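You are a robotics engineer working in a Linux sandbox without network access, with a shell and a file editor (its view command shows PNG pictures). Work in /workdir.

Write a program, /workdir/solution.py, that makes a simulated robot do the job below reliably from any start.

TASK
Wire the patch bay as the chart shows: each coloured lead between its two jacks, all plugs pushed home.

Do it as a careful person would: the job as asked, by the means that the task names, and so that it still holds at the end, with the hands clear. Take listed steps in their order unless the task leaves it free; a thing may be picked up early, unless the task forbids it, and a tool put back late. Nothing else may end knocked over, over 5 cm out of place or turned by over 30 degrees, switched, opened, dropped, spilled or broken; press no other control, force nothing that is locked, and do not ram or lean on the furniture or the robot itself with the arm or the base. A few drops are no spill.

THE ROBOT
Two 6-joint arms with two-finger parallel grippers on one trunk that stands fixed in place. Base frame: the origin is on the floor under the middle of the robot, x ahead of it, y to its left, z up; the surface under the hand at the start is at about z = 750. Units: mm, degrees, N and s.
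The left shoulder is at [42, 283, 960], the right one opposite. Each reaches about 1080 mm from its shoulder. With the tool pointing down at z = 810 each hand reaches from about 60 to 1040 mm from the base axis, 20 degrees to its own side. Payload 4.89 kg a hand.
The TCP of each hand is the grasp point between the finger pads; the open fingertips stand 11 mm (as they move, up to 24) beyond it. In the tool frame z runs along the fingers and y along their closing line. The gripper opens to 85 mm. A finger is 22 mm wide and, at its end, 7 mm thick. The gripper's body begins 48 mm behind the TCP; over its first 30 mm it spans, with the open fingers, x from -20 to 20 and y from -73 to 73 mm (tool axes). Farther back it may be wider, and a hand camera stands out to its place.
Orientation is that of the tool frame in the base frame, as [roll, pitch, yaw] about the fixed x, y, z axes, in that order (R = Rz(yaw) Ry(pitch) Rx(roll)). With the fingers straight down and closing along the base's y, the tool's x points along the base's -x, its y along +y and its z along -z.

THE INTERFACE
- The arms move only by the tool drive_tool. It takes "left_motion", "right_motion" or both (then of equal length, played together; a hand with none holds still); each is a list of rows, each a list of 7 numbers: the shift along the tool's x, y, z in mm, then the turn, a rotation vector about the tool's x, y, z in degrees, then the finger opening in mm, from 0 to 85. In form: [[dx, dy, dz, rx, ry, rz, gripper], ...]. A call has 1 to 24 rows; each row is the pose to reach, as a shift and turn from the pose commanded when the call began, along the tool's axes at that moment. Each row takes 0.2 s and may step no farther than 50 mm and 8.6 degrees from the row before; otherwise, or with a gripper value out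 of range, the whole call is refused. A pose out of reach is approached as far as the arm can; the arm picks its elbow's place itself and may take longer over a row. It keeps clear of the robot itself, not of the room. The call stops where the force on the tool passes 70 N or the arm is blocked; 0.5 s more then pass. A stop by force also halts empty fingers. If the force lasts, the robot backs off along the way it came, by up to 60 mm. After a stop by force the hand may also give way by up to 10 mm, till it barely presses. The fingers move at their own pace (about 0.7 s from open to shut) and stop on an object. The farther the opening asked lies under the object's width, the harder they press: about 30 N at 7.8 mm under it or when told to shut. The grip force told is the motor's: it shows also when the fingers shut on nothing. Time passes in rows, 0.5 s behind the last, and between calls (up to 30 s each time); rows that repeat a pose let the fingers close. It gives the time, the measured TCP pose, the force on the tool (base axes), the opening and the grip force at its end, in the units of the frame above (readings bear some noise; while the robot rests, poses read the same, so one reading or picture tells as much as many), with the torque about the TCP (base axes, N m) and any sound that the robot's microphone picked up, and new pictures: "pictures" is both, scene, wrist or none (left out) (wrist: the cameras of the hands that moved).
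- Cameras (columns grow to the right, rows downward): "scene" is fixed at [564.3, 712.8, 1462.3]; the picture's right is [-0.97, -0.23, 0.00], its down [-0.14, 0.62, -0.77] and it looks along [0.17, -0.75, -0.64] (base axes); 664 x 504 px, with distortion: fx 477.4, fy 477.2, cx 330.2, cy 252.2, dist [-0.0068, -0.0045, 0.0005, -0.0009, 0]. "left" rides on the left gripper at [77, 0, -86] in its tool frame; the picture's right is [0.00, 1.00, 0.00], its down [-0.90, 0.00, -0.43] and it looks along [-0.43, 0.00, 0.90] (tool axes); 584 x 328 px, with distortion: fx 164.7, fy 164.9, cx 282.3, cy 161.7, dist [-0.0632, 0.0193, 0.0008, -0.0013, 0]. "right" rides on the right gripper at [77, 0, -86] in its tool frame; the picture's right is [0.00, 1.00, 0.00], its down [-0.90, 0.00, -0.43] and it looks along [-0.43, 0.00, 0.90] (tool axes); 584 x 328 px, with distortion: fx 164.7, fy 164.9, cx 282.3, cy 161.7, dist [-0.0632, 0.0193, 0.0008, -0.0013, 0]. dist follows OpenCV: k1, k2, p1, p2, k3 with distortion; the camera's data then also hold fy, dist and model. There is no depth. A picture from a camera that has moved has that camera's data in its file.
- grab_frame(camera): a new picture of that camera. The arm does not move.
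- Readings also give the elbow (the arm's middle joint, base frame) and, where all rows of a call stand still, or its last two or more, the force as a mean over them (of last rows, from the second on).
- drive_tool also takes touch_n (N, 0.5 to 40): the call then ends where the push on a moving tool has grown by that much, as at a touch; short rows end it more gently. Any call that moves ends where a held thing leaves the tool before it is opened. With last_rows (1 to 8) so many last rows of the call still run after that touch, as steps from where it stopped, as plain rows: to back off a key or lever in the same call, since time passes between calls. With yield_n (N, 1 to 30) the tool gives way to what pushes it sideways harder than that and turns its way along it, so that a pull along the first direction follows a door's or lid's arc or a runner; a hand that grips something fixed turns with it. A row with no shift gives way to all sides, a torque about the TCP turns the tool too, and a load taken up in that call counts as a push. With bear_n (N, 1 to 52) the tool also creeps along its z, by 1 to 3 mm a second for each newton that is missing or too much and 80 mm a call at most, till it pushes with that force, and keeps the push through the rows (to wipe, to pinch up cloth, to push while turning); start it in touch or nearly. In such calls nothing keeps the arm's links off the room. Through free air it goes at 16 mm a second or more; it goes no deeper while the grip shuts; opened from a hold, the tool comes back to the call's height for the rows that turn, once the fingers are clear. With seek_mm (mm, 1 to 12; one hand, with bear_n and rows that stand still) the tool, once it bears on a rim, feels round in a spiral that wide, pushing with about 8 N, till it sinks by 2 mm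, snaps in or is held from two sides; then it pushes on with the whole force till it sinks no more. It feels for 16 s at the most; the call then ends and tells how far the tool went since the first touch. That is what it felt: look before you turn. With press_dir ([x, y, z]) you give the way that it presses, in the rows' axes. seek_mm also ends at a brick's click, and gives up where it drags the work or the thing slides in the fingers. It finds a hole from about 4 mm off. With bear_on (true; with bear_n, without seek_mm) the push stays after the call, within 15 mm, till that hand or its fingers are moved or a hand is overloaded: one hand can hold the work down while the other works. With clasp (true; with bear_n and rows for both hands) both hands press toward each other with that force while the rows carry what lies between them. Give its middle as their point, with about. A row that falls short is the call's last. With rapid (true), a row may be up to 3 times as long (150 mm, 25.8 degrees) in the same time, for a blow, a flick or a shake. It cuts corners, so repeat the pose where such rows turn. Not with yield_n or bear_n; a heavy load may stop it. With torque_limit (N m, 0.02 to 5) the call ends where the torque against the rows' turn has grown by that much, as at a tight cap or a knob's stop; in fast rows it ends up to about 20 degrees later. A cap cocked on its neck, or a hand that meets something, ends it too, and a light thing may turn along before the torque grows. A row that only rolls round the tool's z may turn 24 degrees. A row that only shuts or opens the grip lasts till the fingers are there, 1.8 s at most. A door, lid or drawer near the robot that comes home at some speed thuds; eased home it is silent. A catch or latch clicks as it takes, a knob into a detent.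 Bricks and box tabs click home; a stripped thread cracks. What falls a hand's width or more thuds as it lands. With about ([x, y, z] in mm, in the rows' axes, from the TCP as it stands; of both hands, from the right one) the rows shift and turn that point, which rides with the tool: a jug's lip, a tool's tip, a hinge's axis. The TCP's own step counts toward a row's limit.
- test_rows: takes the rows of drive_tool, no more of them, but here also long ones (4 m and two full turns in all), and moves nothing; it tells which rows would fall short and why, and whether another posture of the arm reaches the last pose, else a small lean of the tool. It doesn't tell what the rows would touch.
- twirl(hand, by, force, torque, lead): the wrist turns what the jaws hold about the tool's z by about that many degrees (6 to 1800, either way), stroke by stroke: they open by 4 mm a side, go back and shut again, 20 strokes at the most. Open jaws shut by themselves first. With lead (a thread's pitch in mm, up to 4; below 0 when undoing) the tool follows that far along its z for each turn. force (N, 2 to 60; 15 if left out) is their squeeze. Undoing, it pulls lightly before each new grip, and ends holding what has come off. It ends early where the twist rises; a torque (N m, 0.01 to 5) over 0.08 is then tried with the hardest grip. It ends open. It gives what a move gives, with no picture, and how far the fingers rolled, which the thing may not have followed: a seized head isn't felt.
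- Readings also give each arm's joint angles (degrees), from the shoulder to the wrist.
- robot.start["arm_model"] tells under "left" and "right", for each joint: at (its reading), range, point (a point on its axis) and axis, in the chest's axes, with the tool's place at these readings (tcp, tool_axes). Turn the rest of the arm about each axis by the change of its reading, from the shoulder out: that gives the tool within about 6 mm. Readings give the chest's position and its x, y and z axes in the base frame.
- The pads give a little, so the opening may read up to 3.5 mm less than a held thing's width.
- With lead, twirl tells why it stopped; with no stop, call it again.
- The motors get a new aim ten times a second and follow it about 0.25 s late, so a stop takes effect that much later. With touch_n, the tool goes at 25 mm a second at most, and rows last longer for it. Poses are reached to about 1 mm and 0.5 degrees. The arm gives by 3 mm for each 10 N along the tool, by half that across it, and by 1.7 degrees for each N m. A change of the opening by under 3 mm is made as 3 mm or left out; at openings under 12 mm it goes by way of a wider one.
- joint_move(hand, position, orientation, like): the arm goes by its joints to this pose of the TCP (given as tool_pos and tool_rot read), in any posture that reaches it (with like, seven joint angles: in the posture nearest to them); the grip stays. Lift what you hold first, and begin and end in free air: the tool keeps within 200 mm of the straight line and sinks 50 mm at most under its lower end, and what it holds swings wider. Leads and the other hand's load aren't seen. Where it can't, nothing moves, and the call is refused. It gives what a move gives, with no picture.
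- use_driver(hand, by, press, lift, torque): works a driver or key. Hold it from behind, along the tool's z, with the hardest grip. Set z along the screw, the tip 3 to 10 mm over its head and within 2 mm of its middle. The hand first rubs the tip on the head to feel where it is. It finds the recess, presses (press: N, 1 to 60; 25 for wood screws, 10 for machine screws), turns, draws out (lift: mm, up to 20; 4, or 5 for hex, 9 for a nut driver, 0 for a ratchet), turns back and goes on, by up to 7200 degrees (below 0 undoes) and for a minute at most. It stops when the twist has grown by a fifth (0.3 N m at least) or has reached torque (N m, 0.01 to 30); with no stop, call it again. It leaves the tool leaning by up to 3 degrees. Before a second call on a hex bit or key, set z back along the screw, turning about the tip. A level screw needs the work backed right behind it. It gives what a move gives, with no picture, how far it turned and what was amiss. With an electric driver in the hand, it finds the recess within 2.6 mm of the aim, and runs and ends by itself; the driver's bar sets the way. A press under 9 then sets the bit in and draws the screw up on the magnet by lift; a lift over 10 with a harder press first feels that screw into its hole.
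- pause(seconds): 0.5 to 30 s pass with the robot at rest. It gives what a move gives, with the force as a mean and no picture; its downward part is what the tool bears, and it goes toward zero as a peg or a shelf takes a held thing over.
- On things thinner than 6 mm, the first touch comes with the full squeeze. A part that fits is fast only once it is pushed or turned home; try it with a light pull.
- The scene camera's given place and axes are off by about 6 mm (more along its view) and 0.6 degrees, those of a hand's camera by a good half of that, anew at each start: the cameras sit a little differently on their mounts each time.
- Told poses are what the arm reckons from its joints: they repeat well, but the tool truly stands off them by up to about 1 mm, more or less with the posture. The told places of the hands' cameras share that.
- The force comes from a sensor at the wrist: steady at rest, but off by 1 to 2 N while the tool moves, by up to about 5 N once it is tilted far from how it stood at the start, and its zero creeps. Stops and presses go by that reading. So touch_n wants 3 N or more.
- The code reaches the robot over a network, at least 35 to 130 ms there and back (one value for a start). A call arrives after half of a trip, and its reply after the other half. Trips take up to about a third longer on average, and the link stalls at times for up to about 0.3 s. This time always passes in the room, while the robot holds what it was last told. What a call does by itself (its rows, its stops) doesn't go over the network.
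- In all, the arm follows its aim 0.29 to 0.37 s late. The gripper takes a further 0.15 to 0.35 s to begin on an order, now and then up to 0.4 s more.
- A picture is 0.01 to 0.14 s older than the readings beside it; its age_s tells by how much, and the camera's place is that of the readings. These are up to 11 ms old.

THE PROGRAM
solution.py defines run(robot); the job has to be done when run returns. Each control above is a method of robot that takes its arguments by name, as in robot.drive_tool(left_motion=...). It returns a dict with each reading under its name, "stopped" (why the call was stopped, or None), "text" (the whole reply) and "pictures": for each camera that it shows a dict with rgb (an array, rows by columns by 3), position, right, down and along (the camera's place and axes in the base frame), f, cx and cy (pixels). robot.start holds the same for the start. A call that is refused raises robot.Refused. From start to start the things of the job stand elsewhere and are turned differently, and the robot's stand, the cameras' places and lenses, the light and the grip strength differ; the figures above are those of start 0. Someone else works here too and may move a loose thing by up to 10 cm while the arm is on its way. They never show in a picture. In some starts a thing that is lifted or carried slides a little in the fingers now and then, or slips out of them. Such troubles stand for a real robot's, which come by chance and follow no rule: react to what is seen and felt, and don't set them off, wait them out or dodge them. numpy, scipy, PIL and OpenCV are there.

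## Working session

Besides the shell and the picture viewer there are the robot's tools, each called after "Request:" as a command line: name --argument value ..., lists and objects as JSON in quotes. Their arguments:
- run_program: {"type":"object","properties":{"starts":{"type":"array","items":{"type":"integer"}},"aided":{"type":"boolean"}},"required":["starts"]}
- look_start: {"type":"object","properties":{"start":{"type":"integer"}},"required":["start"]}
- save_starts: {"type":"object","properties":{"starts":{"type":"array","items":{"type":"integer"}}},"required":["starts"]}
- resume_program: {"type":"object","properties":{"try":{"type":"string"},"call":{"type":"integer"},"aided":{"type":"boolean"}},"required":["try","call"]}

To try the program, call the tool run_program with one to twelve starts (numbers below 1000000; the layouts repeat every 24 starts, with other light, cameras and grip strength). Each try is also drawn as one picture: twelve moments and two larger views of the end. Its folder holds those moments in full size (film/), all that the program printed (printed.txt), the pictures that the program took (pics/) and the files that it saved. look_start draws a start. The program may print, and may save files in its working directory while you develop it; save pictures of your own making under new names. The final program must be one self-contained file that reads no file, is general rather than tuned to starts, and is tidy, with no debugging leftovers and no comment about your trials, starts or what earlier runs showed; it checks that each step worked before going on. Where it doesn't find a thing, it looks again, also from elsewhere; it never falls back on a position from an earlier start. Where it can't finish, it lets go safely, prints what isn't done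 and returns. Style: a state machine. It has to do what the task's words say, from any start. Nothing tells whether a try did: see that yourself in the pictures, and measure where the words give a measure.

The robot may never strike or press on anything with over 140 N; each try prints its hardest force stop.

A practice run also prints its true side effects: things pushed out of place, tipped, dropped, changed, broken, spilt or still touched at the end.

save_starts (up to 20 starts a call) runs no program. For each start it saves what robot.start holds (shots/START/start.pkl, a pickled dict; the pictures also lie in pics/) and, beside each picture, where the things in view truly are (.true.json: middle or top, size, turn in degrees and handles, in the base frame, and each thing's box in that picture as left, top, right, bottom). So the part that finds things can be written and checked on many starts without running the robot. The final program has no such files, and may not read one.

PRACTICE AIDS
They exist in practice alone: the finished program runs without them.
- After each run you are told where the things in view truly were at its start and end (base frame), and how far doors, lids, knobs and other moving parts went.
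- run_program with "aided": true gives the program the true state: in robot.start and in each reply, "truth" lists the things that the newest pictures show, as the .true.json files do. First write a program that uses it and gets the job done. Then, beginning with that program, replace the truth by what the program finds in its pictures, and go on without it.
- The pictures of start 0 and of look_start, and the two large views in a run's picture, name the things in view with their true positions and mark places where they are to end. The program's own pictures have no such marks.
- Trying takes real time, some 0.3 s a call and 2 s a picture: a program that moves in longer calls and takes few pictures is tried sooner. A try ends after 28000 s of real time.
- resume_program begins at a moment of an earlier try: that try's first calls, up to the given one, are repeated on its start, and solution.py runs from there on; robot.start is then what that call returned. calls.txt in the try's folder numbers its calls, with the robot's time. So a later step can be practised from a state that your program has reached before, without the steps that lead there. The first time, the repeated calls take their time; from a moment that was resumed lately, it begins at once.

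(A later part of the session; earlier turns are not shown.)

```bash
cd /workdir; cat parts/a_base.py parts/b_hand.py parts/c_view.py
```

```text
"""Wire the patch bay as its chart shows."""
import collections
import contextlib
import dataclasses
import functools
import itertools

import cv2
import numpy as np
from scipy import ndimage, optimize, sparse
from scipy.sparse import csgraph
from scipy.spatial import ConvexHull, cKDTree
from scipy.spatial.transform import Rotation

# ---------------------------------------------------------------- parts (mm)

UP = np.array([0.0, 0.0, 1.0])
TABLE_Z = 750.0
BAY_HEIGHT, BAY_HALF = 52.0, np.array([178.0, 68.0])
COLUMNS, PITCH, ROW_GAP = 8, 40.0, 64.0
OUT, IN = 0, 1
JACKS = list(itertools.product((OUT, IN), range(COLUMNS)))
BARREL_R, BARREL_HALF, SHAFT, CONE = 7.0, 16.0, 30.0, 12.0
TIP = BARREL_HALF + SHAFT
CORD_R, CORD_LENGTH = 2.5, 260.0
LEG, LEG_GAP, ARCH_HEIGHT = 146.0, 40.0, 170.0
PANEL_Z = TABLE_Z + BAY_HEIGHT
CHART_WIDTH, CHART_LENGTH, CHART_LEAN = 420.0, 300.0, 30.0
CHART_PITCH, CHART_ROWS = 43.8, (221.0, 152.0)
CAMERA_AT = np.array([77.0, 0.0, -86.0])
CAMERA_TILT = 25.4
FAR = 99.0


class Setback(Exception):
    """A step did not work; the lead is looked at afresh."""


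# ------------------------------------------------------------------ geometry

def unit(v):
    v = np.asarray(v, float)
    return v / np.maximum(np.linalg.norm(v, axis=-1, keepdims=True), 1e-12)


def dot(a, b):
    return np.sum(a * b, axis=-1)


def flat(v):
    return np.asarray(v, float) * [1.0, 1.0, 0.0]


def heading(degrees):
    a = np.radians(degrees)
    return np.stack([np.cos(a), np.sin(a), np.zeros_like(a)], -1)


def bearing(v):
    return np.degrees(np.arctan2(v[..., 1], v[..., 0]))


def wrap(degrees, low=-180.0):
    return (degrees - low) % 360.0 + low


def angle_between(a, b):
    return np.degrees(np.arccos(np.clip(dot(unit(a), unit(b)), -1.0, 1.0)))


def spin(vector_degrees):
    return Rotation.from_rotvec(vector_degrees, degrees=True).as_matrix()


def spin_of(matrix):
    return Rotation.from_matrix(matrix).as_rotvec(degrees=True)


def frame(z, x):
    """Axes (as columns) with the given z and an x as near as possible to the given one."""
    z, x = np.broadcast_arrays(unit(z), np.asarray(x, float))
    x = unit(x - z * dot(x, z)[..., None])
    return np.stack([x, np.cross(z, x), z], -1)


def segment_distance(points, a, b):
    d = b - a
    t = np.clip(dot(points - a, d) / np.maximum(dot(d, d), 1e-9), 0.0, 1.0)
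    return np.linalg.norm(points - a - t[..., None] * d, axis=-1)


def turned(R, vectors):
    return np.einsum("...ij,...j->...i", R, vectors)


def ramp(v, low, high):
    return np.clip((v - low) / (high - low), 0.0, 1.0)


class Box:
    def __init__(self, centre, axes, half):
        self.centre, self.axes, self.half = np.asarray(centre, float), axes, np.asarray(half, float)

    def distance(self, points):
        q = np.abs((points - self.centre) @ self.axes) - self.half
        beyond = np.maximum(q, 0.0)
        deepest = np.maximum(np.maximum(q[..., 0], q[..., 1]), q[..., 2])
        return np.sqrt(np.einsum("...i,...i->...", beyond, beyond)) + np.minimum(deepest, 0.0)

    def rim(self, spacing):
        """Points round the edge of the face that the box's third axis points to."""
        corners = self.half * np.array([[-1, -1, 1], [1, -1, 1], [1, 1, 1], [-1, 1, 1], [-1, -1, 1]])
        sides = [np.linspace(a, b, int(np.linalg.norm(b - a) / spacing), endpoint=False)
                 for a, b in zip(corners, corners[1:])]
        return self.centre + np.concatenate(sides) @ self.axes.T


# ---------------------------------------------------------------- kinematics

class Kinematics:
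    """Closed-form kinematics of one arm with its elbow up, from the robot's own arm model."""

    def __init__(self, start, hand):
        model = start["arm_model"][hand]
        chest = np.array(start["chest axes"], float).T
        origin = np.array(start["chest position"], float)
        self.used = [i for i, axis in enumerate(model["axis"]) if np.linalg.norm(axis) > 0.5]
        self.at = np.array(model["at"], float)[self.used]
        self.limits = np.array(model["range"], float)[self.used]
        point = np.array(model["point"], float)[self.used] @ chest.T + origin
        axis = unit(np.array(model["axis"], float)[self.used] @ chest.T)
        tcp = chest @ model["tcp"] + origin
        tool = chest @ np.array(model["tool_axes"], float).T
        self.base = point[0]
        pitch = unit(flat(axis[1]))
        ahead = np.cross(pitch, UP)
        self.upper = np.hypot((point[2] - point[1]) @ ahead, point[2][2] - point[1][2])
        self.fore = np.hypot((point[3] - point[2]) @ ahead, point[3][2] - point[2][2])
        self.hand_length = abs((tcp - point[4]) @ tool[:, 2])
        wrist = tcp - self.hand_length * tool[:, 2]
        self.offset = (wrist - self.base) @ pitch
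        self.wrist_link = np.linalg.norm(wrist - point[4])
        self.link_sign = np.sign(np.cross(tool[:, 2], pitch) @ (wrist - point[4]))
        self.signs = np.sign([axis[0] @ UP, axis[1] @ pitch, axis[2] @ pitch, axis[3] @ pitch,
                              axis[4] @ np.cross(pitch, tool[:, 2]), axis[5] @ tool[:, 2]])
        self.zero = self._angles(tcp, tool)[0]

    def _angles(self, p, R):
        """Geometric joint angles, spare reach and the places of elbow, both wrist knuckles and wrist."""
        z = R[..., 2]
        wrist = p - self.hand_length * z
        w = wrist - self.base
        span = np.maximum(np.hypot(w[..., 0], w[..., 1]), abs(self.offset) + 1.0)
        swing = bearing(w) - np.degrees(np.arcsin(self.offset / span))
        ahead = heading(swing)
        pitch = np.cross(UP, ahead)
        link = unit(np.cross(z, pitch)) * self.link_sign
        knuckle = wrist - self.wrist_link * link
        r, h = dot(knuckle - self.base, ahead), knuckle[..., 2] - self.base[2]
        d = np.hypot(r, h)
        bend = np.arccos(np.clip((d * d - self.upper ** 2 - self.fore ** 2)
                                 / (2 * self.upper * self.fore), -1.0, 1.0))
        lift = np.arctan2(r, h) - np.arctan2(self.fore * np.sin(bend), self.upper + self.fore * np.cos(bend))
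        nod = np.arctan2(dot(link, ahead), link[..., 2]) - lift - bend
        roll = np.degrees(np.arctan2(dot(R[..., 0], np.cross(z, link)), dot(R[..., 0], link)))
        angles = np.stack([swing, np.degrees(lift), np.degrees(bend), np.degrees(nod),
                           angle_between(z, pitch), roll], -1)
        elbow = self.base + self.upper * (np.sin(lift)[..., None] * ahead + np.cos(lift)[..., None] * UP)
        joints = np.stack([elbow, knuckle - self.offset * pitch, knuckle, wrist], -2)
        return angles, self.upper + self.fore - d, joints

    def solve(self, p, R):
        """Joint readings, the room left to the nearest limit (below 0: out of reach) and joint places."""
        angles, spare, joints = self._angles(np.asarray(p, float), R)
        q = wrap(self.at + self.signs * (angles - self.zero), self.limits.mean(1) - 180.0)
        room = np.minimum(q - self.limits[:, 0], self.limits[:, 1] - q).min(-1) - 2.0
        upright = np.minimum(angles[..., 4], 180.0 - angles[..., 4]) - 18.0
        return q, np.minimum(np.minimum(room, upright), spare - 6.0), joints

    def pose(self, q):
        """TCP and tool axes at the given joint readings."""
        swing, lift, bend, nod, side, roll = np.moveaxis(self.zero + self.signs * (q - self.at), -1, 0)
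        ahead = heading(swing)
        pitch = np.cross(UP, ahead)

        def leaning(degrees):
            a = np.radians(degrees)[..., None]
            return np.sin(a) * ahead + np.cos(a) * UP

        s, r = np.radians(side)[..., None], np.radians(roll)[..., None]
        link = leaning(lift + bend + nod)
        z = np.cos(s) * pitch + np.sin(s) * np.cross(pitch, link) * self.link_sign
        p = (self.base + self.upper * leaning(lift) + self.fore * leaning(lift + bend) + self.offset * pitch
             + self.wrist_link * link + self.hand_length * z)
        return p, frame(z, np.cos(r) * link + np.sin(r) * np.cross(z, link))


# ---------------------------------------------------------- shape of the hand

def fingertip_reach(opening):
    """How far the fingertips stand beyond the TCP."""
    return np.sqrt(57.5 ** 2 - (opening / 2 - 5.7) ** 2) - 33.2


def hand_parts(opening):
    """Convex parts of the hand in tool axes, each as eight corners."""
    h, tip = opening / 2, fingertip_reach(opening)
    crank = np.radians(-7.0 + 52.0 * (1 - opening / 85))
    knee = np.array([30.6 + 31.5 * np.cos(crank), -83.5 + 31.5 * np.sin(crank)])

    def slab(x_low, y_low, z_low, x_high, y_high, z_high):
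        return np.array([[sx * x, y, z] for x, ys, z in ((x_low, y_low, z_low), (x_high, y_high, z_high))
                         for sx in (-1, 1) for y in ys])

    finger = [slab(11, (h, h + 8), tip, 11, (h, h + 11), tip - 32),
              slab(11, (h, h + 11), tip - 32, 13.5, (h, h + 31), tip - 47),
              slab(19.5, (h + 1, h + 15), tip - 38, 19.5, (6, 20), -80),
              slab(13.5, (h + 18, h + 32), tip - 47, 12, (knee[0] - 8, knee[0] + 7), knee[1]),
              slab(14, (20, knee[0] + 7), knee[1], 14, (20, 40), -92)]
    palm = [slab(20, (-38, 38), -64, 34, (-38, 38), -82), slab(34, (-38, 38), -82, 38, (-38, 38), -142)]
    return finger + [part * [1, -1, 1] for part in finger] + palm


def camera_body():
    """The hand camera's housing and its stalk, in tool axes."""
    axes = spin([0.0, -CAMERA_TILT, 0.0])
    housing = [CAMERA_AT + axes @ [x, y, z] for z in (3, -28) for x in (-22, 22) for y in (-22, 22)]
    stalk = [[x + dx, y, z] for x, z in ((80, -112), (36, -135)) for dx in (-10, 10) for y in (-10, 10)]
    return [np.array(housing), np.array(stalk, float)]


class HandShape:
    """Distances to the hand in tool axes. The gap between the fingers counts as part of it."""
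    LOW, HIGH, STEP, NEAR = np.array([-80.0, -104.0, -190.0]), np.array([150.0, 104.0, 64.0]), 2.0, 36.0

    def __init__(self, opening):
        gap = [[x, y, z] for x in (-11, 11) for y in (-opening / 2, opening / 2) for z in (fingertip_reach(opening), -64)]
        parts = hand_parts(opening) + camera_body()
        self.corners = np.unique(np.concatenate(parts).round(1), axis=0)
        self.field = np.full(self._cell(self.HIGH) + 1, FAR, np.float32)
        for part in parts + [np.array(gap, float)]:
            low = np.maximum(self._cell(part.min(0) - self.NEAR), 1)
            high = np.minimum(self._cell(part.max(0) + self.NEAR), np.array(self.field.shape) - 1)
            x, y, z = (self.LOW[k] + self.STEP * np.arange(low[k], high[k], dtype=np.float32) for k in range(3))
            planes = np.unique(ConvexHull(part).equations.round(4), axis=0)
            faces = functools.reduce(np.maximum, (a * x[:, None, None] + b * y[:, None] + c * z + d for a, b, c, d in planes))
            beyond = [np.maximum(np.maximum(part[:, k].min() - v, v - part[:, k].max()), 0.0) for k, v in enumerate((x, y, z))]
            bounds = np.sqrt(beyond[0][:, None, None] ** 2 + beyond[1][:, None] ** 2 + beyond[2] ** 2)
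            block = self.field[low[0]:high[0], low[1]:high[1], low[2]:high[2]]
            np.minimum(block, np.where(bounds > 0, np.maximum(faces, bounds), faces), out=block)

    def _cell(self, points):
        return np.rint((points - self.LOW) / self.STEP).astype(np.int32)

    def distance(self, points):
        cell = np.clip(self._cell(points), 0, np.array(self.field.shape, np.int32) - 1)
        return self.field[cell[..., 0], cell[..., 1], cell[..., 2]]


hand_shape = functools.lru_cache(maxsize=None)(HandShape)


def arm_links(base, joints, p, R):
    """The arm's links as (one end, other end, radius, number of balls that fill it)."""
    elbow, outer, inner, wrist = np.moveaxis(joints, -2, 0)
    side, z = unit(inner - outer), R[..., 2]
    return [(base + 138 * side, elbow + 138 * side, 60.0, 5), (elbow, elbow + 160 * side, 62.0, 3),
            (elbow, outer, 45.0, 8), (outer - 30 * side, inner, 48.0, 4),
            (inner + 30 * unit(inner - wrist), wrist, 48.0, 4), (wrist - 30 * z, p - 150 * z, 45.0, 4)]


def link_balls(links):
    centres = [a + (b - a) * t for a, b, _, count in links for t in np.linspace(0, 1, count)]
    return np.stack(centres, -2), np.concatenate([[radius] * count for _, _, radius, count in links])

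# ------------------------------------------------------------------- pictures

MAT_TINT = np.array([0.905, 1.0, 0.81])
HUES = {"red": (3, 9), "orange": (25, 8), "yellow": (47, 10), "green": (135, 22),
        "blue": (218, 20), "purple": (278, 25)}
COLOURS = list(HUES) + ["white"]
CAMERA_AXES = spin([0.0, -CAMERA_TILT, 0.0]) @ np.array([[0, -1.0, 0], [1, 0, 0], [0, 0, 1]])


def mat_pixels(hsv):
    return (hsv[..., 0] > 60) & (hsv[..., 0] < 170) & (hsv[..., 1] > 0.08) & (hsv[..., 1] < 0.4) & (hsv[..., 2] > 0.14)


class Camera:
    """What is learnt of one camera: its colour cast and how it truly sits on its mount."""

    def __init__(self, name, picture):
        self.name = name
        self.mount = np.zeros(6)
        self.gain, self.mat_level, self.mat_share = np.ones(3, np.float32), 0.45, 0.0
        self.balance(picture["rgb"])

    def balance(self, rgb):
        smooth = cv2.blur(rgb.astype(np.float32) / 255, (7, 7))
        mat = mat_pixels(cv2.cvtColor(smooth, cv2.COLOR_RGB2HSV))
        if mat.mean() > 0.05:
            tint = np.median(smooth[mat] / smooth[mat][:, 1:2], axis=0)
            self.mat_level = float(np.median(smooth[mat][:, 1]))
            if mat.mean() > 0.6 * self.mat_share:
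                self.gain, self.mat_share = (MAT_TINT / tint).astype(np.float32), max(mat.mean(), self.mat_share)


class View:
    """One picture, with its geometry and the colours found in it."""

    def __init__(self, camera, picture, opening=None):
        self.camera = camera
        camera.balance(picture["rgb"])
        self.rgb = picture["rgb"].astype(np.float32) / 255 * camera.gain
        self.mat_level = camera.mat_level
        self.grey = self.rgb.mean(-1)
        self.hsv = cv2.cvtColor(cv2.GaussianBlur(self.rgb, (0, 0), 0.6), cv2.COLOR_RGB2HSV)
        self.told_place = np.array(picture["position"], float)
        self.told_axes = frame(picture["along"], picture["right"])
        self.focal = np.array([picture["f"], picture.get("fy", picture["f"])], float)
        self.centre = np.array([picture["cx"], picture["cy"]], float)
        self.dist = np.array(picture.get("dist", np.zeros(5)), float)
        self.masks, self.layers = {}, {}
        self.on_chart = self.on_bay = np.zeros(self.grey.shape, np.float32)
        self.clear = np.ones(self.grey.shape, np.float32)
        if opening is not None:
            self._blank_fingers(opening)

    def _blank_fingers(self, opening):
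        axes, place = CAMERA_AXES @ spin(self.camera.mount[3:]), CAMERA_AT + CAMERA_AXES @ self.camera.mount[:3]
        blocked = np.zeros(self.grey.shape, np.uint8)
        for part in hand_parts(opening):
            local = (part - place) @ axes
            local[:, 2] = np.maximum(local[:, 2], 12.0)
            corners = local[:, :2] / local[:, 2:]
            corners = np.where(np.linalg.norm(corners, axis=1, keepdims=True) < 2, self._pixels(local),
                               self.centre + 0.95 * self.focal * corners)
            cv2.fillConvexPoly(blocked, cv2.convexHull(corners.round().astype(np.int32)), 1)
        dark = cv2.dilate((self.hsv[..., 2] < 0.22).astype(np.uint8), np.ones((3, 3), np.uint8))
        blocked = cv2.erode(blocked, np.ones((5, 5), np.uint8)) | cv2.dilate(blocked, np.ones((9, 9), np.uint8)) & dark
        self.clear[blocked > 0] = 0.0

    def pose(self, mount=None):
        mount = self.camera.mount if mount is None else mount
        return self.told_place + self.told_axes @ mount[:3], self.told_axes @ spin(mount[3:])

    def _pixels(self, local):
        xy = np.clip(local[..., :2] / np.maximum(local[..., 2:], 1e-3), -2.6, 2.6)
        x, y = xy[..., 0], xy[..., 1]
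        k1, k2, p1, p2, k3 = self.dist
        r = x * x + y * y
        scale = np.maximum(1 + r * (k1 + r * (k2 + r * k3)), 0.8)
        bent = np.stack([x * scale + 2 * p1 * x * y + p2 * (r + 2 * x * x),
                         y * scale + p1 * (r + 2 * y * y) + 2 * p2 * x * y], -1)
        return np.where(local[..., 2:] > 1.0, bent * self.focal + self.centre, -1e4)

    def project(self, points, mount=None):
        place, axes = self.pose(mount)
        return self._pixels((np.asarray(points, float) - place) @ axes)

    def cover(self, points, border=2):
        """The pixels that a convex body with these points on it covers."""
        place, axes = self.pose()
        local = (points - place) @ axes
        local = local[np.linalg.norm(local[:, :2], axis=1) < 2.6 * local[:, 2]]
        covered = np.zeros(self.grey.shape, np.uint8)
        if len(local) > 2:
            cv2.fillConvexPoly(covered, cv2.convexHull(self._pixels(local).round().astype(np.int32)), 1)
        return cv2.dilate(covered, np.ones((2 * border + 1,) * 2, np.uint8)).astype(np.float32)

    def sample(self, points, *images):
        """The images' values where the points show; 0 outside the picture."""
        uv = self.project(points).astype(np.float32)
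        shape, count = uv.shape[:-1], uv[..., 0].size
        uv = np.pad(uv.reshape(-1, 2), ((0, -count % 256), (0, 0))).reshape(-1, 256, 2)
        values = [cv2.remap(image, uv, None, cv2.INTER_LINEAR).reshape((-1,) + image.shape[2:])[:count]
                  .reshape(shape + image.shape[2:]) for image in images]
        return values[0] if len(values) == 1 else values

    def mask(self, colour):
        """How well each pixel fits a lead's colour, from 0 to 1."""
        if colour not in self.masks:
            hue, saturation, value = np.moveaxis(self.hsv, -1, 0)
            if colour == "white":
                red, green, blue = np.moveaxis(cv2.GaussianBlur(self.rgb, (0, 0), 0.6), -1, 0)
                level = np.minimum(np.minimum(red, green), blue) / self.mat_level
                above = cv2.morphologyEx(level, cv2.MORPH_TOPHAT, cv2.getStructuringElement(cv2.MORPH_ELLIPSE, (29, 29)))
                greenness = 1 - (red + blue) / np.maximum(2 * green, 0.02)
                fit = ramp(above, 0.15, 0.55) * ramp(saturation, 0.32, 0.22) * ramp(greenness, 0.125, 0.085)
            else:
                middle, width = HUES[colour]
                chroma = saturation * value / (value + 0.03)
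                fit = ramp(np.abs(wrap(hue - middle)), 1.5 * width, width) * ramp(value, 0.05, 0.11)
                fit = fit * (ramp(chroma, 0.26, 0.46) if colour == "green" else ramp(chroma, 0.16, 0.46))
            self.masks[colour] = fit.astype(np.float32)
        return self.masks[colour]

    def layer(self, colour, low=False):
        """A colour's mask and where it can be trusted; `low` is for things on the table, which the bay may hide."""
        if (colour, low) not in self.layers:
            others = np.max([self.mask(other) for other in HUES if other != colour], axis=0)
            solid = cv2.erode(others, np.ones((3, 3), np.uint8))
            known = self.clear * (1 - self.on_chart) * (1 - low * self.on_bay) * ramp(solid, 0.9, 0.6)
            self.layers[colour, low] = np.dstack([cv2.GaussianBlur(self.mask(colour), (0, 0), 0.7), known]).astype(np.float32)
        return self.layers[colour, low]


def plane_grid(centre, axes, half, step):
    """Points on a plane; the first index runs along axes[:, 0], the second along axes[:, 1]."""
    a, b = (np.arange(-round(h / step), round(h / step) + 1) * step for h in half)
    return centre + a[:, None, None] * axes[:, 0] + b[None, :, None] * axes[:, 1]
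```

```bash
cd /workdir; cat parts/d_room.py parts/e_leads.py
```

```text
# ------------------------------------------------------------- table and bay

class Table:
    """The green top. Its axes point away from the robot and to the left; a wall runs along its right edge."""

    def __init__(self, views):
        step = 5.0
        grid = plane_grid(np.array([600.0, 0.0, TABLE_Z]), np.eye(3), (1100, 1400), step)
        green = np.zeros(grid.shape[:2], bool)
        for view in views:
            hsv = cv2.cvtColor(cv2.blur(view.rgb, (3, 3)), cv2.COLOR_RGB2HSV)
            mat = mat_pixels(hsv) & (hsv[..., 1] > 0.13) & (np.abs(hsv[..., 0] - 95) < 25)
            place = view.pose()[0]
            steep = np.linalg.norm(flat(grid - place), axis=-1) < 2.2 * (place[2] - TABLE_Z)
            green |= ndimage.binary_opening((view.sample(grid, mat * view.clear) > 0.5) & steep, np.ones((5, 5)))
        labels, count = ndimage.label(ndimage.binary_closing(green, np.ones((9, 9))))
        if count == 0:
            raise Setback("the table is not in view")
        points = grid[labels == 1 + np.argmax(np.bincount(labels.ravel())[1:])]

        def extent(yaw):
            local = points @ frame(UP, heading(yaw))
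            return np.percentile(local[:, :2], [0.3, 99.7], axis=0) + [[-4.0], [4.0]]

        def edge_sharpness(yaw):
            local = points @ frame(UP, heading(yaw))
            counts = [np.histogram(local[:, k], np.arange(-2000, 2000, 10.0))[0] for k in (0, 1)]
            return sum(np.sum(np.diff(ndimage.gaussian_filter1d(c.astype(float), 1.5)) ** 2) for c in counts)

        facing = bearing(points.mean(0))
        yaw = max(facing + np.arange(-44, 45, 0.5), key=edge_sharpness)
        self.axes = frame(UP, heading(yaw))
        (self.front, self.right), (self.back, self.left) = extent(yaw)

    def point(self, depth, side, height=0.0):
        return self.axes @ [depth, side, TABLE_Z + height]

    def block(self, depths, sides, heights):
        low, high = (self.point(*corner) for corner in zip(depths, sides, heights))
        return Box((low + high) / 2, self.axes, np.abs((high - low) @ self.axes) / 2)

    def surroundings(self):
        """The top, the wall on the right with the board that hangs on it, and the things kept along the back."""
        far = 3000.0
        return [self.block((-far, far), (-far, far), (-far, 0.0)),
                self.block((-far, far), (-far, self.right + 12), (-far, far)),
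                self.block((self.front - 345, self.front + 345), (-far, self.right + 70), (242.0, far)),
                self.block((self.front + 660, far), (-far, far), (-far, 280.0))]

    def margin(self, points):
        """Distance to the nearest edge, below 0 off the table."""
        depth, side, _ = np.moveaxis(points @ self.axes, -1, 0)
        return np.min([depth - self.front, self.back - depth, side - self.right, self.left - side], axis=0)


def ring_response(image, step):
    """Peaks at bright rings with a dark hole, in a top view with `step` mm a pixel."""
    n = int(12 / step)
    radius = np.hypot(*np.mgrid[-n:n + 1, -n:n + 1]) * step
    level = np.sqrt(np.maximum(image, 0.0))

    def zone(weight):
        return cv2.filter2D(level, -1, (weight / weight.sum()).astype(np.float32))

    hole = zone(ramp(radius, 3.5, 2.0))
    ring = ramp(np.abs(radius - 6.2), 2.4, 1.2)
    around = zone(ramp(np.abs(radius - 11.0), 1.8, 0.8))
    y, x = np.mgrid[-n:n + 1, -n:n + 1]
    halves = [zone(ring * (side >= 0)) for side in (x, -x, y, -y)]
    return 0.5 * (np.min(halves, axis=0) + zone(ring)) - 0.6 * hole - 0.4 * around


class Bay:
    """The patch bay. Its axes run along the rows to the right, from the IN row to the OUT row, and up."""

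    def __init__(self, centre, yaw):
        self.centre, self.yaw = np.array(centre, float), float(yaw)

    @property
    def axes(self):
        return frame(UP, heading(self.yaw))

    def jack(self, jack):
        row, column = jack
        return self.centre + self.axes @ [(column - (COLUMNS - 1) / 2) * PITCH, (0.5 - row) * ROW_GAP, 0.0]

    def jacks(self):
        return np.array([self.jack(j) for j in JACKS])

    def box(self):
        return Box(self.centre - UP * BAY_HEIGHT / 2, self.axes, np.r_[BAY_HALF, BAY_HEIGHT / 2])


def match_pattern(layers, size, pattern, yaws, edge):
    """Slides a weighted pattern of (layer, cell offset, weight) over top views: (cell, yaw, strength)."""
    n = size - 2 * edge
    best = (None, 0.0, -np.inf)
    for yaw in yaws:
        total = np.zeros((n, n), np.float32)
        for layer, offset, weight in pattern(yaw):
            i, j = np.round(offset[:2]).astype(int) + edge
            total += weight * layers[layer][i:i + n, j:j + n]
        i, j = np.unravel_index(np.argmax(total), total.shape)
        if total[i, j] > best[2]:
            best = ((i + edge, j + edge), yaw, float(total[i, j]))
    return best


def search_bay(view, centre, half, yaws, seated, step=2.0):
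    """Best match in one view of the open jacks and the plugs that are seated: (bay, strength)."""
    grid = plane_grid(flat(centre) + UP * PANEL_Z, np.eye(3), (half + 180, half + 180), step)
    grey, clear = view.sample(grid, view.grey, view.clear)
    layers = {None: np.clip(ring_response(grey, step), -0.02, 0.1) * (cv2.erode(clear, np.ones((9, 9))) > 0.9)}
    layers.update({colour: 0.05 * view.sample(grid + UP * BARREL_HALF, view.mask(colour)) for colour in seated.values()})

    def pattern(yaw):
        return [(seated.get(jack), place / step, 1 / len(JACKS)) for jack, place in zip(JACKS, Bay(np.zeros(3), yaw).jacks())]

    layers = {key: cv2.GaussianBlur(layer, (0, 0), 0.8) for key, layer in layers.items()}
    cell, yaw, strength = match_pattern(layers, len(grid), pattern, yaws, int(180 / step))
    return Bay(grid[cell], yaw), strength


def sight_jacks(view, bay, reach=5.0, skip=()):
    """The open jacks that show clearly near their expected places: [(view, jack, pixel)]."""
    step, found = 0.5, []
    place = view.pose()[0]
    for jack in JACKS:
        way = bay.jack(jack) - place
        if jack in skip or angle_between(way, -UP) > 58 or np.linalg.norm(way) > 340:
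            continue
        grid = plane_grid(bay.jack(jack), bay.axes, (reach + 12, reach + 12), step)
        grey, clear = view.sample(grid, view.grey, view.clear)
        response = ring_response(grey, step)[24:-24, 24:-24]
        i, j = np.unravel_index(np.argmax(response), response.shape)
        inside = 0 < i < len(response) - 1 and 0 < j < len(response) - 1
        if not inside or response[i, j] < 0.1 or clear[i + 4:i + 45, j + 4:j + 45].min() < 0.9:
            continue
        shift = [0.5 * (a - c) / (a - 2 * b + c - 1e-9) for a, b, c in (response[i - 1:i + 2, j], response[i, j - 1:j + 2])]
        found.append((view, jack, view.project(grid[i + 24, j + 24] + step * bay.axes[:, :2] @ shift)))
    return found


def fit_bay(sightings, bay, camera=None):
    """The bay's pose that explains the sightings; with a camera given, that camera's mount is fitted too."""
    groups = [(view, list(group)) for view, group in itertools.groupby(sightings, key=lambda s: s[0])]
    slack = np.r_[0.8, 0.8, 0.8, 0.15, 0.15, 0.15]

    def misfit(x):
        trial = Bay(bay.centre + x[:3], bay.yaw + x[3])
        parts = [x[:4] / [30.0, 30.0, 0.2, 5.0], x[4:10] / np.r_[3.5, 3.5, 3.5, 0.4, 0.4, 0.4]]
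        for k, (view, group) in enumerate(groups):
            own = x[10 + 6 * k:16 + 6 * k]
            mount = (x[4:10] if view.camera is camera else view.camera.mount) + own * slack
            error = view.project([trial.jack(jack) for _, jack, _ in group], mount) - [pixel for _, _, pixel in group]
            parts += [np.arcsinh(error.ravel() / 0.4), own * 2.0]
        return np.concatenate(parts)

    x = optimize.least_squares(misfit, np.zeros(10 + 6 * len(groups))).x
    if camera is not None:
        camera.mount = x[4:10]
    return Bay(bay.centre + flat(x[:3]), bay.yaw + x[3])


# ---------------------------------------------------------------------- chart

class Chart:
    """The leaning chart. Its axes run to the right, up its face and out of it."""

    def __init__(self, foot, yaw):
        self.foot, self.yaw = np.array(foot, float), float(yaw)
        self.axes = frame(UP, heading(yaw)) @ spin([90.0 - CHART_LEAN, 0.0, 0.0])

    def spot(self, row, column):
        return self.foot + self.axes @ [(column - (COLUMNS - 1) / 2) * CHART_PITCH, CHART_ROWS[row], 0.0]

    def pattern(self):
        """The printed jacks count for a place, the paper between them against it."""
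        spots = [(row, self.spot(row, column), 1 / len(JACKS)) for row, column in JACKS]
        return spots + [(row, self.spot(row, column - 0.5), -1 / len(JACKS))
                        for row in (OUT, IN) for column in range(COLUMNS + 1)]

    def box(self, border=0.0):
        """The board with the stand behind it."""
        return Box(self.foot + self.axes @ [0.0, CHART_LENGTH / 2, -100.0], self.axes,
                   np.array([CHART_WIDTH / 2, CHART_LENGTH / 2, 100.0]) + border)

    def read(self, view):
        """The wiring {colour: its two jacks}, or None if this view does not show it beyond doubt."""
        patch = plane_grid(np.zeros(3), self.axes, (2.0, 2.0), 2.0).reshape(-1, 3)
        wiring = {}
        for row, column in JACKS:
            spot = self.spot(row, column) + patch
            beside = np.concatenate([self.spot(row, column + side) + patch for side in (-0.5, 0.5)])
            if view.sample(np.concatenate([spot, beside]), view.clear).min() < 0.9:
                return None
            fits = {colour: view.sample(spot, view.mask(colour)).mean() for colour in HUES}
            colour = max(fits, key=fits.get)
            if fits[colour] < 0.4:
                shade = view.sample(spot, view.grey).mean() / max(np.median(view.sample(beside, view.grey)), 0.01)
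                colour = "white" if shade > 0.9 else None
            if colour:
                wiring.setdefault(colour, []).append((row, column))
        return wiring if wiring and all(len(jacks) == 2 for jacks in wiring.values()) else None


def ink(view):
    return cv2.GaussianBlur(np.max([view.mask(colour) for colour in HUES], axis=0), (0, 0), 1.6) * view.clear


def search_chart(view, centre, half, yaws, step=3.0):
    """Best match of the printed jack map in one view: (chart, strength)."""
    grid = plane_grid(flat(centre) + UP * TABLE_Z, np.eye(3), (half + 240, half + 240), step)
    image = ink(view)
    layers = [view.sample(grid + UP * Chart(np.zeros(3), 0.0).spot(row, 0)[2], image) for row in (OUT, IN)]
    cell, yaw, strength = match_pattern(
        layers, len(grid), lambda yaw: [(row, spot / step, weight) for row, spot, weight in Chart(np.zeros(3), yaw).pattern()],
        yaws, int(240 / step))
    return Chart(grid[cell], yaw), strength


# ------------------------------------------------------------ plugs and leads

LYING_Z = TABLE_Z + BARREL_R
HANG_GAP, HANG_DROP = 43.0, 58.0


def beads(points, radii):
    """Balls that stand for a thin thing: rows of x, y, z and radius."""
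    points = np.reshape(points, (-1, 3))
    return np.c_[points, np.broadcast_to(radii, len(points))]


NO_BEADS = beads(np.zeros((0, 3)), 0.0)


class Plug:
    """The middle of a plug's barrel and the direction of its tip."""

    def __init__(self, centre, axis, score=1.0):
        self.centre, self.axis, self.score = np.array(centre, float), unit(axis), float(score)

    def at(self, along):
        return self.centre + np.multiply.outer(along, self.axis)

    def beads(self):
        return beads(self.at([-25, -19, -11, -4, 4, 11, 22, 32, 42]), [4.5, 5, 7, 7, 7, 7, 3.2, 3.2, 3.2])

    def distance(self, points):
        return segment_distance(points, self.at(-BARREL_HALF - CONE), self.at(TIP))


def seated_plug(bay, jack):
    return Plug(bay.jack(jack) + UP * BARREL_HALF, -UP)


def arch(first, second, doubt=9.0):
    """Where the cord between two standing plugs should run; the beads swell with the doubt about it."""
    t = np.linspace(0, 1, 27)[:, None]
    a, b = first.at(-BARREL_HALF - CONE), second.at(-BARREL_HALF - CONE)
    curves = [(1 - t) ** 3 * a + 3 * t * (1 - t) ** 2 * (a - k * first.axis) + 3 * t * t * (1 - t) * (b - k * second.axis)
              + t ** 3 * b for k in range(40, 200, 8)]
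    curve = min(curves, key=lambda c: abs(np.linalg.norm(np.diff(c, axis=0), axis=1).sum() - CORD_LENGTH))
    run = np.r_[0.0, np.cumsum(np.linalg.norm(np.diff(curve, axis=0), axis=1))]
    even = np.stack([np.interp(t[:, 0] * run[-1], run, curve[:, k]) for k in range(3)], -1)
    return beads(even, CORD_R + doubt * np.sin(np.pi * t[:, 0]) ** 2)


# A plug's outline: along its axis, across it, which end face bulges there, the outward normal, and a weight.
OUTLINE = np.array([(along, side * BARREL_R, 0, 0, side, 1.0) for along in (-13, -6.5, 0, 6.5, 13) for side in (-1, 1)]
                   + [(along, side * 4.5, 0, 0, side, 0.8) for along in (-21, -27) for side in (-1, 1)]
                   + [(BARREL_HALF, side * across, 1, 1, 0, 1.0) for across in (4.2, 5.2) for side in (-1, 1)]
                   + [(-BARREL_HALF, side * 6.3, -1, -1, 0, 0.5) for side in (-1, 1)])


def outline_fit(view, colour, centres, axes, reach, low):
    """How well plugs at these poses explain one view (0 to 1), and how much of their outline it shows."""
    eye = view.pose()[0]
    ray = unit(centres - eye)
    across = unit(np.cross(axes, ray))
    onward = np.cross(ray, across)
    along, side, face, normal_onward, normal_across, weight = OUTLINE.T
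    bulge = np.abs(dot(axes, ray))[:, None] * face * np.sqrt(BARREL_R ** 2 - side ** 2)
    edge = (centres[:, None] + axes[:, None] * along[:, None] + across[:, None] * side[:, None]
            + onward[:, None] * bulge[..., None])
    pixel = np.linalg.norm(centres - eye, axis=1) / view.focal[0]
    step = ((onward[:, None] * normal_onward[:, None] + across[:, None] * normal_across[:, None])
            * np.maximum(reach, 1.7 * pixel)[:, None, None])
    ends = centres[:, None] + axes[:, None] * np.array([[-33.0], [-10.0], [0.0], [10.0], [36.0], [54.0]])
    values = view.sample(np.concatenate([edge - step, edge + step, ends], 1), view.layer(colour, low))
    (inside, outside, ends), n = np.split(values, [len(side), 2 * len(side)], axis=1), weight.sum()
    seen = np.minimum(inside[..., 1], outside[..., 1]) * weight
    cord, body, past = ends[:, 0, 0] * ends[:, 0, 1], ends[:, 1:4], ends[:, 4:, 0] * ends[:, 4:, 1]
    hollow = ((1 - body[..., 0]) * body[..., 1]).mean(1)
    fit = (dot(seen, inside[..., 0] - outside[..., 0]) / n + 0.08 * cord - 0.3 * hollow
           - 0.08 * past @ ([0.0, 2.0] if colour == "white" else [1.0, 1.0]))
    return fit, seen.sum(1) / n


def plug_scores(views, colour, centres, axes, reach=0.0, low=False):
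    fits, seen = np.mean([outline_fit(view, colour, centres, axes, reach, low) for view in views], axis=0)
    return fits / (0.4 + 0.6 * seen)


def refine_plug(views, colour, plug, lying=False, spread=3.0, rounds=11):
    """Moves the plug to where it fits the views best; a lying plug stays flat on the table."""
    chance = np.random.default_rng(0)
    free = np.array([1.0, 1.0, 0.0 if lying else 1.0])
    centre, axis = plug.centre, unit(plug.axis * free)
    if lying:
        centre = flat(centre) + UP * LYING_Z
    for k in range(rounds):
        size = spread * (0.12 / spread) ** (k / (rounds - 1))
        centres = centre + chance.normal(size=(120, 3)) * size * free
        axes = unit(axis + chance.normal(size=(120, 3)) * size / 14 * free)
        best = np.argsort(plug_scores(views, colour, centres, axes, size, lying))[-12:]
        centre, axis = centres[best].mean(0), unit(axes[best].mean(0))
    return Plug(centre, axis, plug_scores(views, colour, centre[None], axis[None], low=lying)[0])


def stoutness(view, colour, spots, low):
    """How far the colour round each spot is as thick as a barrel, and whether the view shows the spot."""
    layer = view.layer(colour, low)
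    inner = cv2.distanceTransform((layer[..., 0] > 0.4).astype(np.uint8), cv2.DIST_L2, 3)
    depth, known = np.moveaxis(view.sample(spots, np.dstack([inner, layer[..., 1]])), -1, 0)
    radius = depth * np.linalg.norm(spots - view.pose()[0], axis=-1) / view.focal[0]
    return ramp(radius, 1.5, 7.0) * known, known


def spread_out(points, merit, spacing, count):
    """Indices of the best points that keep their spacing from one another."""
    left, chosen = np.argsort(-merit), []
    spacing = np.broadcast_to(spacing, len(points))
    while len(left) and len(chosen) < count:
        chosen.append(left[0])
        left = left[np.linalg.norm(points[left] - points[left[0]], axis=1) > spacing[left[0]]]
    return np.array(chosen, int)


def sphere(count):
    height = np.linspace(-1, 1, count)
    return heading(np.arange(count) * 137.508) * np.sqrt(1 - height ** 2)[:, None] + UP * height[:, None]


def find_plugs(views, colour, spots, lying):
    """The plugs of a colour whose barrels lie near some of the spots, the clearest first."""
    stout, known = np.sum([stoutness(view, colour, spots, lying) for view in views], axis=0)
    merit = stout / (0.7 * known + 0.3 * len(views))
    spots, merit = spots[merit > 0.3], merit[merit > 0.3]
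    ways = heading(np.arange(0.0, 360.0, 8.0)) if lying else sphere(260)
    axes, shifts = np.repeat(ways, 3, axis=0), np.tile([-7.0, 0.0, 7.0], len(ways))[:, None]
    guesses = []
    for spot in spots[spread_out(spots, merit, 7.0, 14)]:
        scores = plug_scores(views, colour, spot + axes * shifts, axes, 3.5, lying)
        best = np.argmax(scores)
        guesses.append(Plug(spot + axes[best] * shifts[best], axes[best], scores[best]))
    plugs = []
    for guess in sorted(guesses, key=lambda g: -g.score)[:7]:
        if guess.score > 0.2 and all(np.linalg.norm(guess.centre - plug.centre) > 8 or dot(guess.axis, plug.axis) < 0.8
                                     for plug in plugs):
            plugs.append(refine_plug(views, colour, guess, lying))
    found = []
    for plug in sorted(plugs, key=lambda p: -p.score):
        if plug.score > 0.35 and all(other.distance(plug.centre) > 10 for other in found):
            found.append(plug)
    return found


def settle_plug(views, colour, plug, spread=2.0):
    """Refines a plug on the table, which lies flat unless the views clearly show it raised."""
    lying = refine_plug(views, colour, plug, True, spread)
    if len(views) < 2:
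        return lying
    raised = refine_plug(views, colour, plug, False, spread)
    flat_score = plug_scores(views, colour, lying.centre[None], lying.axis[None])[0]
    lifted = raised.centre[2] > LYING_Z + 3.0 and raised.score > flat_score + 0.05
    return raised if lifted else lying


def hanging_plug(view, colour, held):
    """The second plug of a lead that hangs from an upright one, or None if it does not hang as it should."""
    offsets = plane_grid(np.zeros(3), np.eye(3), (70, 70), 5.0).reshape(-1, 3)
    offsets = offsets[np.abs(np.linalg.norm(offsets, axis=1) - 46.0) < 24.0]
    centres = np.concatenate([held.centre + offsets - UP * (HANG_DROP + more) for more in (-12.0, 0.0, 12.0)])
    best = np.argmax(plug_scores([view], colour, centres, np.tile(-UP, (len(centres), 1)), 3.5))
    plug = refine_plug([view], colour, Plug(centres[best], -UP), spread=2.0)
    note("   hanging", (plug.centre - held.centre).round(), round(angle_between(plug.axis, -UP)), round(plug.score, 2))  #D
    return plug if plug.score > 0.35 and angle_between(plug.axis, -UP) < 45.0 else None


def stands(plug, bay):
    """Whether a plug stands on its tip on the panel, or in a jack's mouth."""
    return angle_between(plug.axis, -UP) < 50.0 and bay.box().distance(plug.at(TIP)) < 10.0


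def loose_plugs(views, colour, bay, anchor):
    """Plugs near a seated one, those that stand on the panel first; others count only if they show very clearly."""
    spots = anchor.centre + np.mgrid[-130:131:4.5, -130:131:4.5, -62:60:4.5].reshape(3, -1).T
    spots = spots[(anchor.distance(spots) > 12.0) & (bay.box().distance(spots) > 4.0)]
    raised = (np.abs(spots[:, 2] - PANEL_Z - 42.0) < 14.0) & (bay.box().distance(flat(spots) + UP * PANEL_Z) < 20.0)
    plugs = [plug for plug in find_plugs(views, colour, spots[raised], False) if stands(plug, bay)]
    if not plugs or plugs[0].score < 0.5:
        plugs += [plug for plug in find_plugs(views, colour, spots[~raised], False) if plug.score > 0.55]
    note("   second", [((p.centre - anchor.centre) @ bay.axes).round().tolist() + [round(p.score, 2), (p.axis @ bay.axes)[:2].round(2).tolist()] for p in plugs])  #D
    return sorted((plug for plug in plugs if anchor.distance(plug.centre) > 11.0), key=lambda plug: -plug.score - 0.15 * stands(plug, bay))


def trace_lead(views, colour, floor, step):
    """Beads along the lead that shows over a grid just above the table (NaN where none can lie)."""
    heights, usable = np.arange(TABLE_Z + CORD_R, TABLE_Z + 42.0, 1.5), np.isfinite(floor[..., 0])
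    middle, found = floor[usable].mean(0), NO_BEADS
    for view in sorted(views, key=lambda v: angle_between(v.pose()[0] - middle, UP)):
        eye, fit = view.pose()[0], np.zeros(usable.shape)
        fit[usable] = view.sample(floor[usable], view.layer(colour, True)).prod(-1)
        filled = ndimage.binary_opening(fit > 0.3, np.ones((2, 2))) if step < 3 else fit > 0.3
        if not filled.any():
            continue
        radius = (ndimage.distance_transform_edt(filled) - 0.5) * step
        merit = radius + 6.0 * ndimage.gaussian_filter(fit, 2.5 / step)
        ridge = filled & (merit > ndimage.maximum_filter(merit, 3) - 1.2)
        chosen = spread_out(floor[ridge], merit[ridge], np.maximum(radius[ridge] + 1.5, 6.5), 200)
        spots, radii = floor[ridge][chosen], np.clip(radius[ridge][chosen] - 1.0, CORD_R, BARREL_R)
        rays = eye + (spots - eye)[:, None] * ((heights - eye[2]) / (middle[2] - eye[2]))[:, None]
        agreement, known = np.zeros((2,) + rays.shape[:2])
        for other in views:
            if other is not view:
                layer = other.layer(colour, True)
                own, shown = np.moveaxis(other.sample(rays, cv2.GaussianBlur(layer, (0, 0), 0.8)), -1, 0)
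                agreement, known = agreement + own * shown, known + shown
        agreement = (agreement + 0.25 * 0.3) / (known + 0.25)
        neighbours = np.exp(-0.5 * (np.linalg.norm(spots[:, None] - spots, axis=-1) / 9.0) ** 2)
        smooth = neighbours @ agreement / neighbours.sum(1, keepdims=True) - 0.003 * np.abs(heights - LYING_Z)
        best = np.arange(len(spots)), np.argmax(smooth, axis=1)
        new = beads(rays[best], radii)
        explained = segment_distance(found[:, None, :3], rays[:, 0], rays[:, -1]) < found[:, 3:] + 4.0
        found = np.concatenate([found, new[(agreement[best] > 0.2) & ~explained.any(0)]])
    if len(found) == 0:
        return found
    gaps = np.linalg.norm(found[:, None, :3] - found[:, :3], axis=-1)
    labels = csgraph.connected_components(gaps < 20.0)[1]
    sizes = np.bincount(labels, found[:, 3] / CORD_R)
    near = gaps[labels == np.argmax(sizes)].min(0) < 55.0
    return found[np.isin(labels, labels[near]) & (sizes[labels] > 6.5)]


def lying_plugs(views, colour, trace):
    """The plugs of a traced lead, as far as they can be made out."""
    stout = flat(trace[trace[:, 3] > 3.5, :3]) + UP * LYING_Z
    if len(stout) == 0:
        return []
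    spots = (stout[:, None] + plane_grid(np.zeros(3), np.eye(3), (3, 3), 3.0).reshape(-1, 3)).reshape(-1, 3)
    plugs = [settle_plug(views, colour, plug) for plug in find_plugs(views, colour, spots, True)[:2]]
    return [plug for plug in plugs if plug.score > 0.5]


class Lead:
    """A lead on the table: beads along its cord, and its plugs as far as they were made out."""

    def __init__(self, cord, plugs=()):
        self.plugs = list(plugs)
        for plug in self.plugs:
            cord = cord[plug.distance(cord[:, :3]) > BARREL_R + 4]
        self.cord = cord
        self.beads = np.concatenate([cord] + [plug.beads() for plug in self.plugs])
        self.middle = self.beads[:, :3].mean(0)

    def rest(self, plug):
        """The way from one plug to the rest of the lead."""
        others = [other.centre for other in self.plugs if other is not plug]
        return (others[0] if others else self.middle) - plug.centre
```

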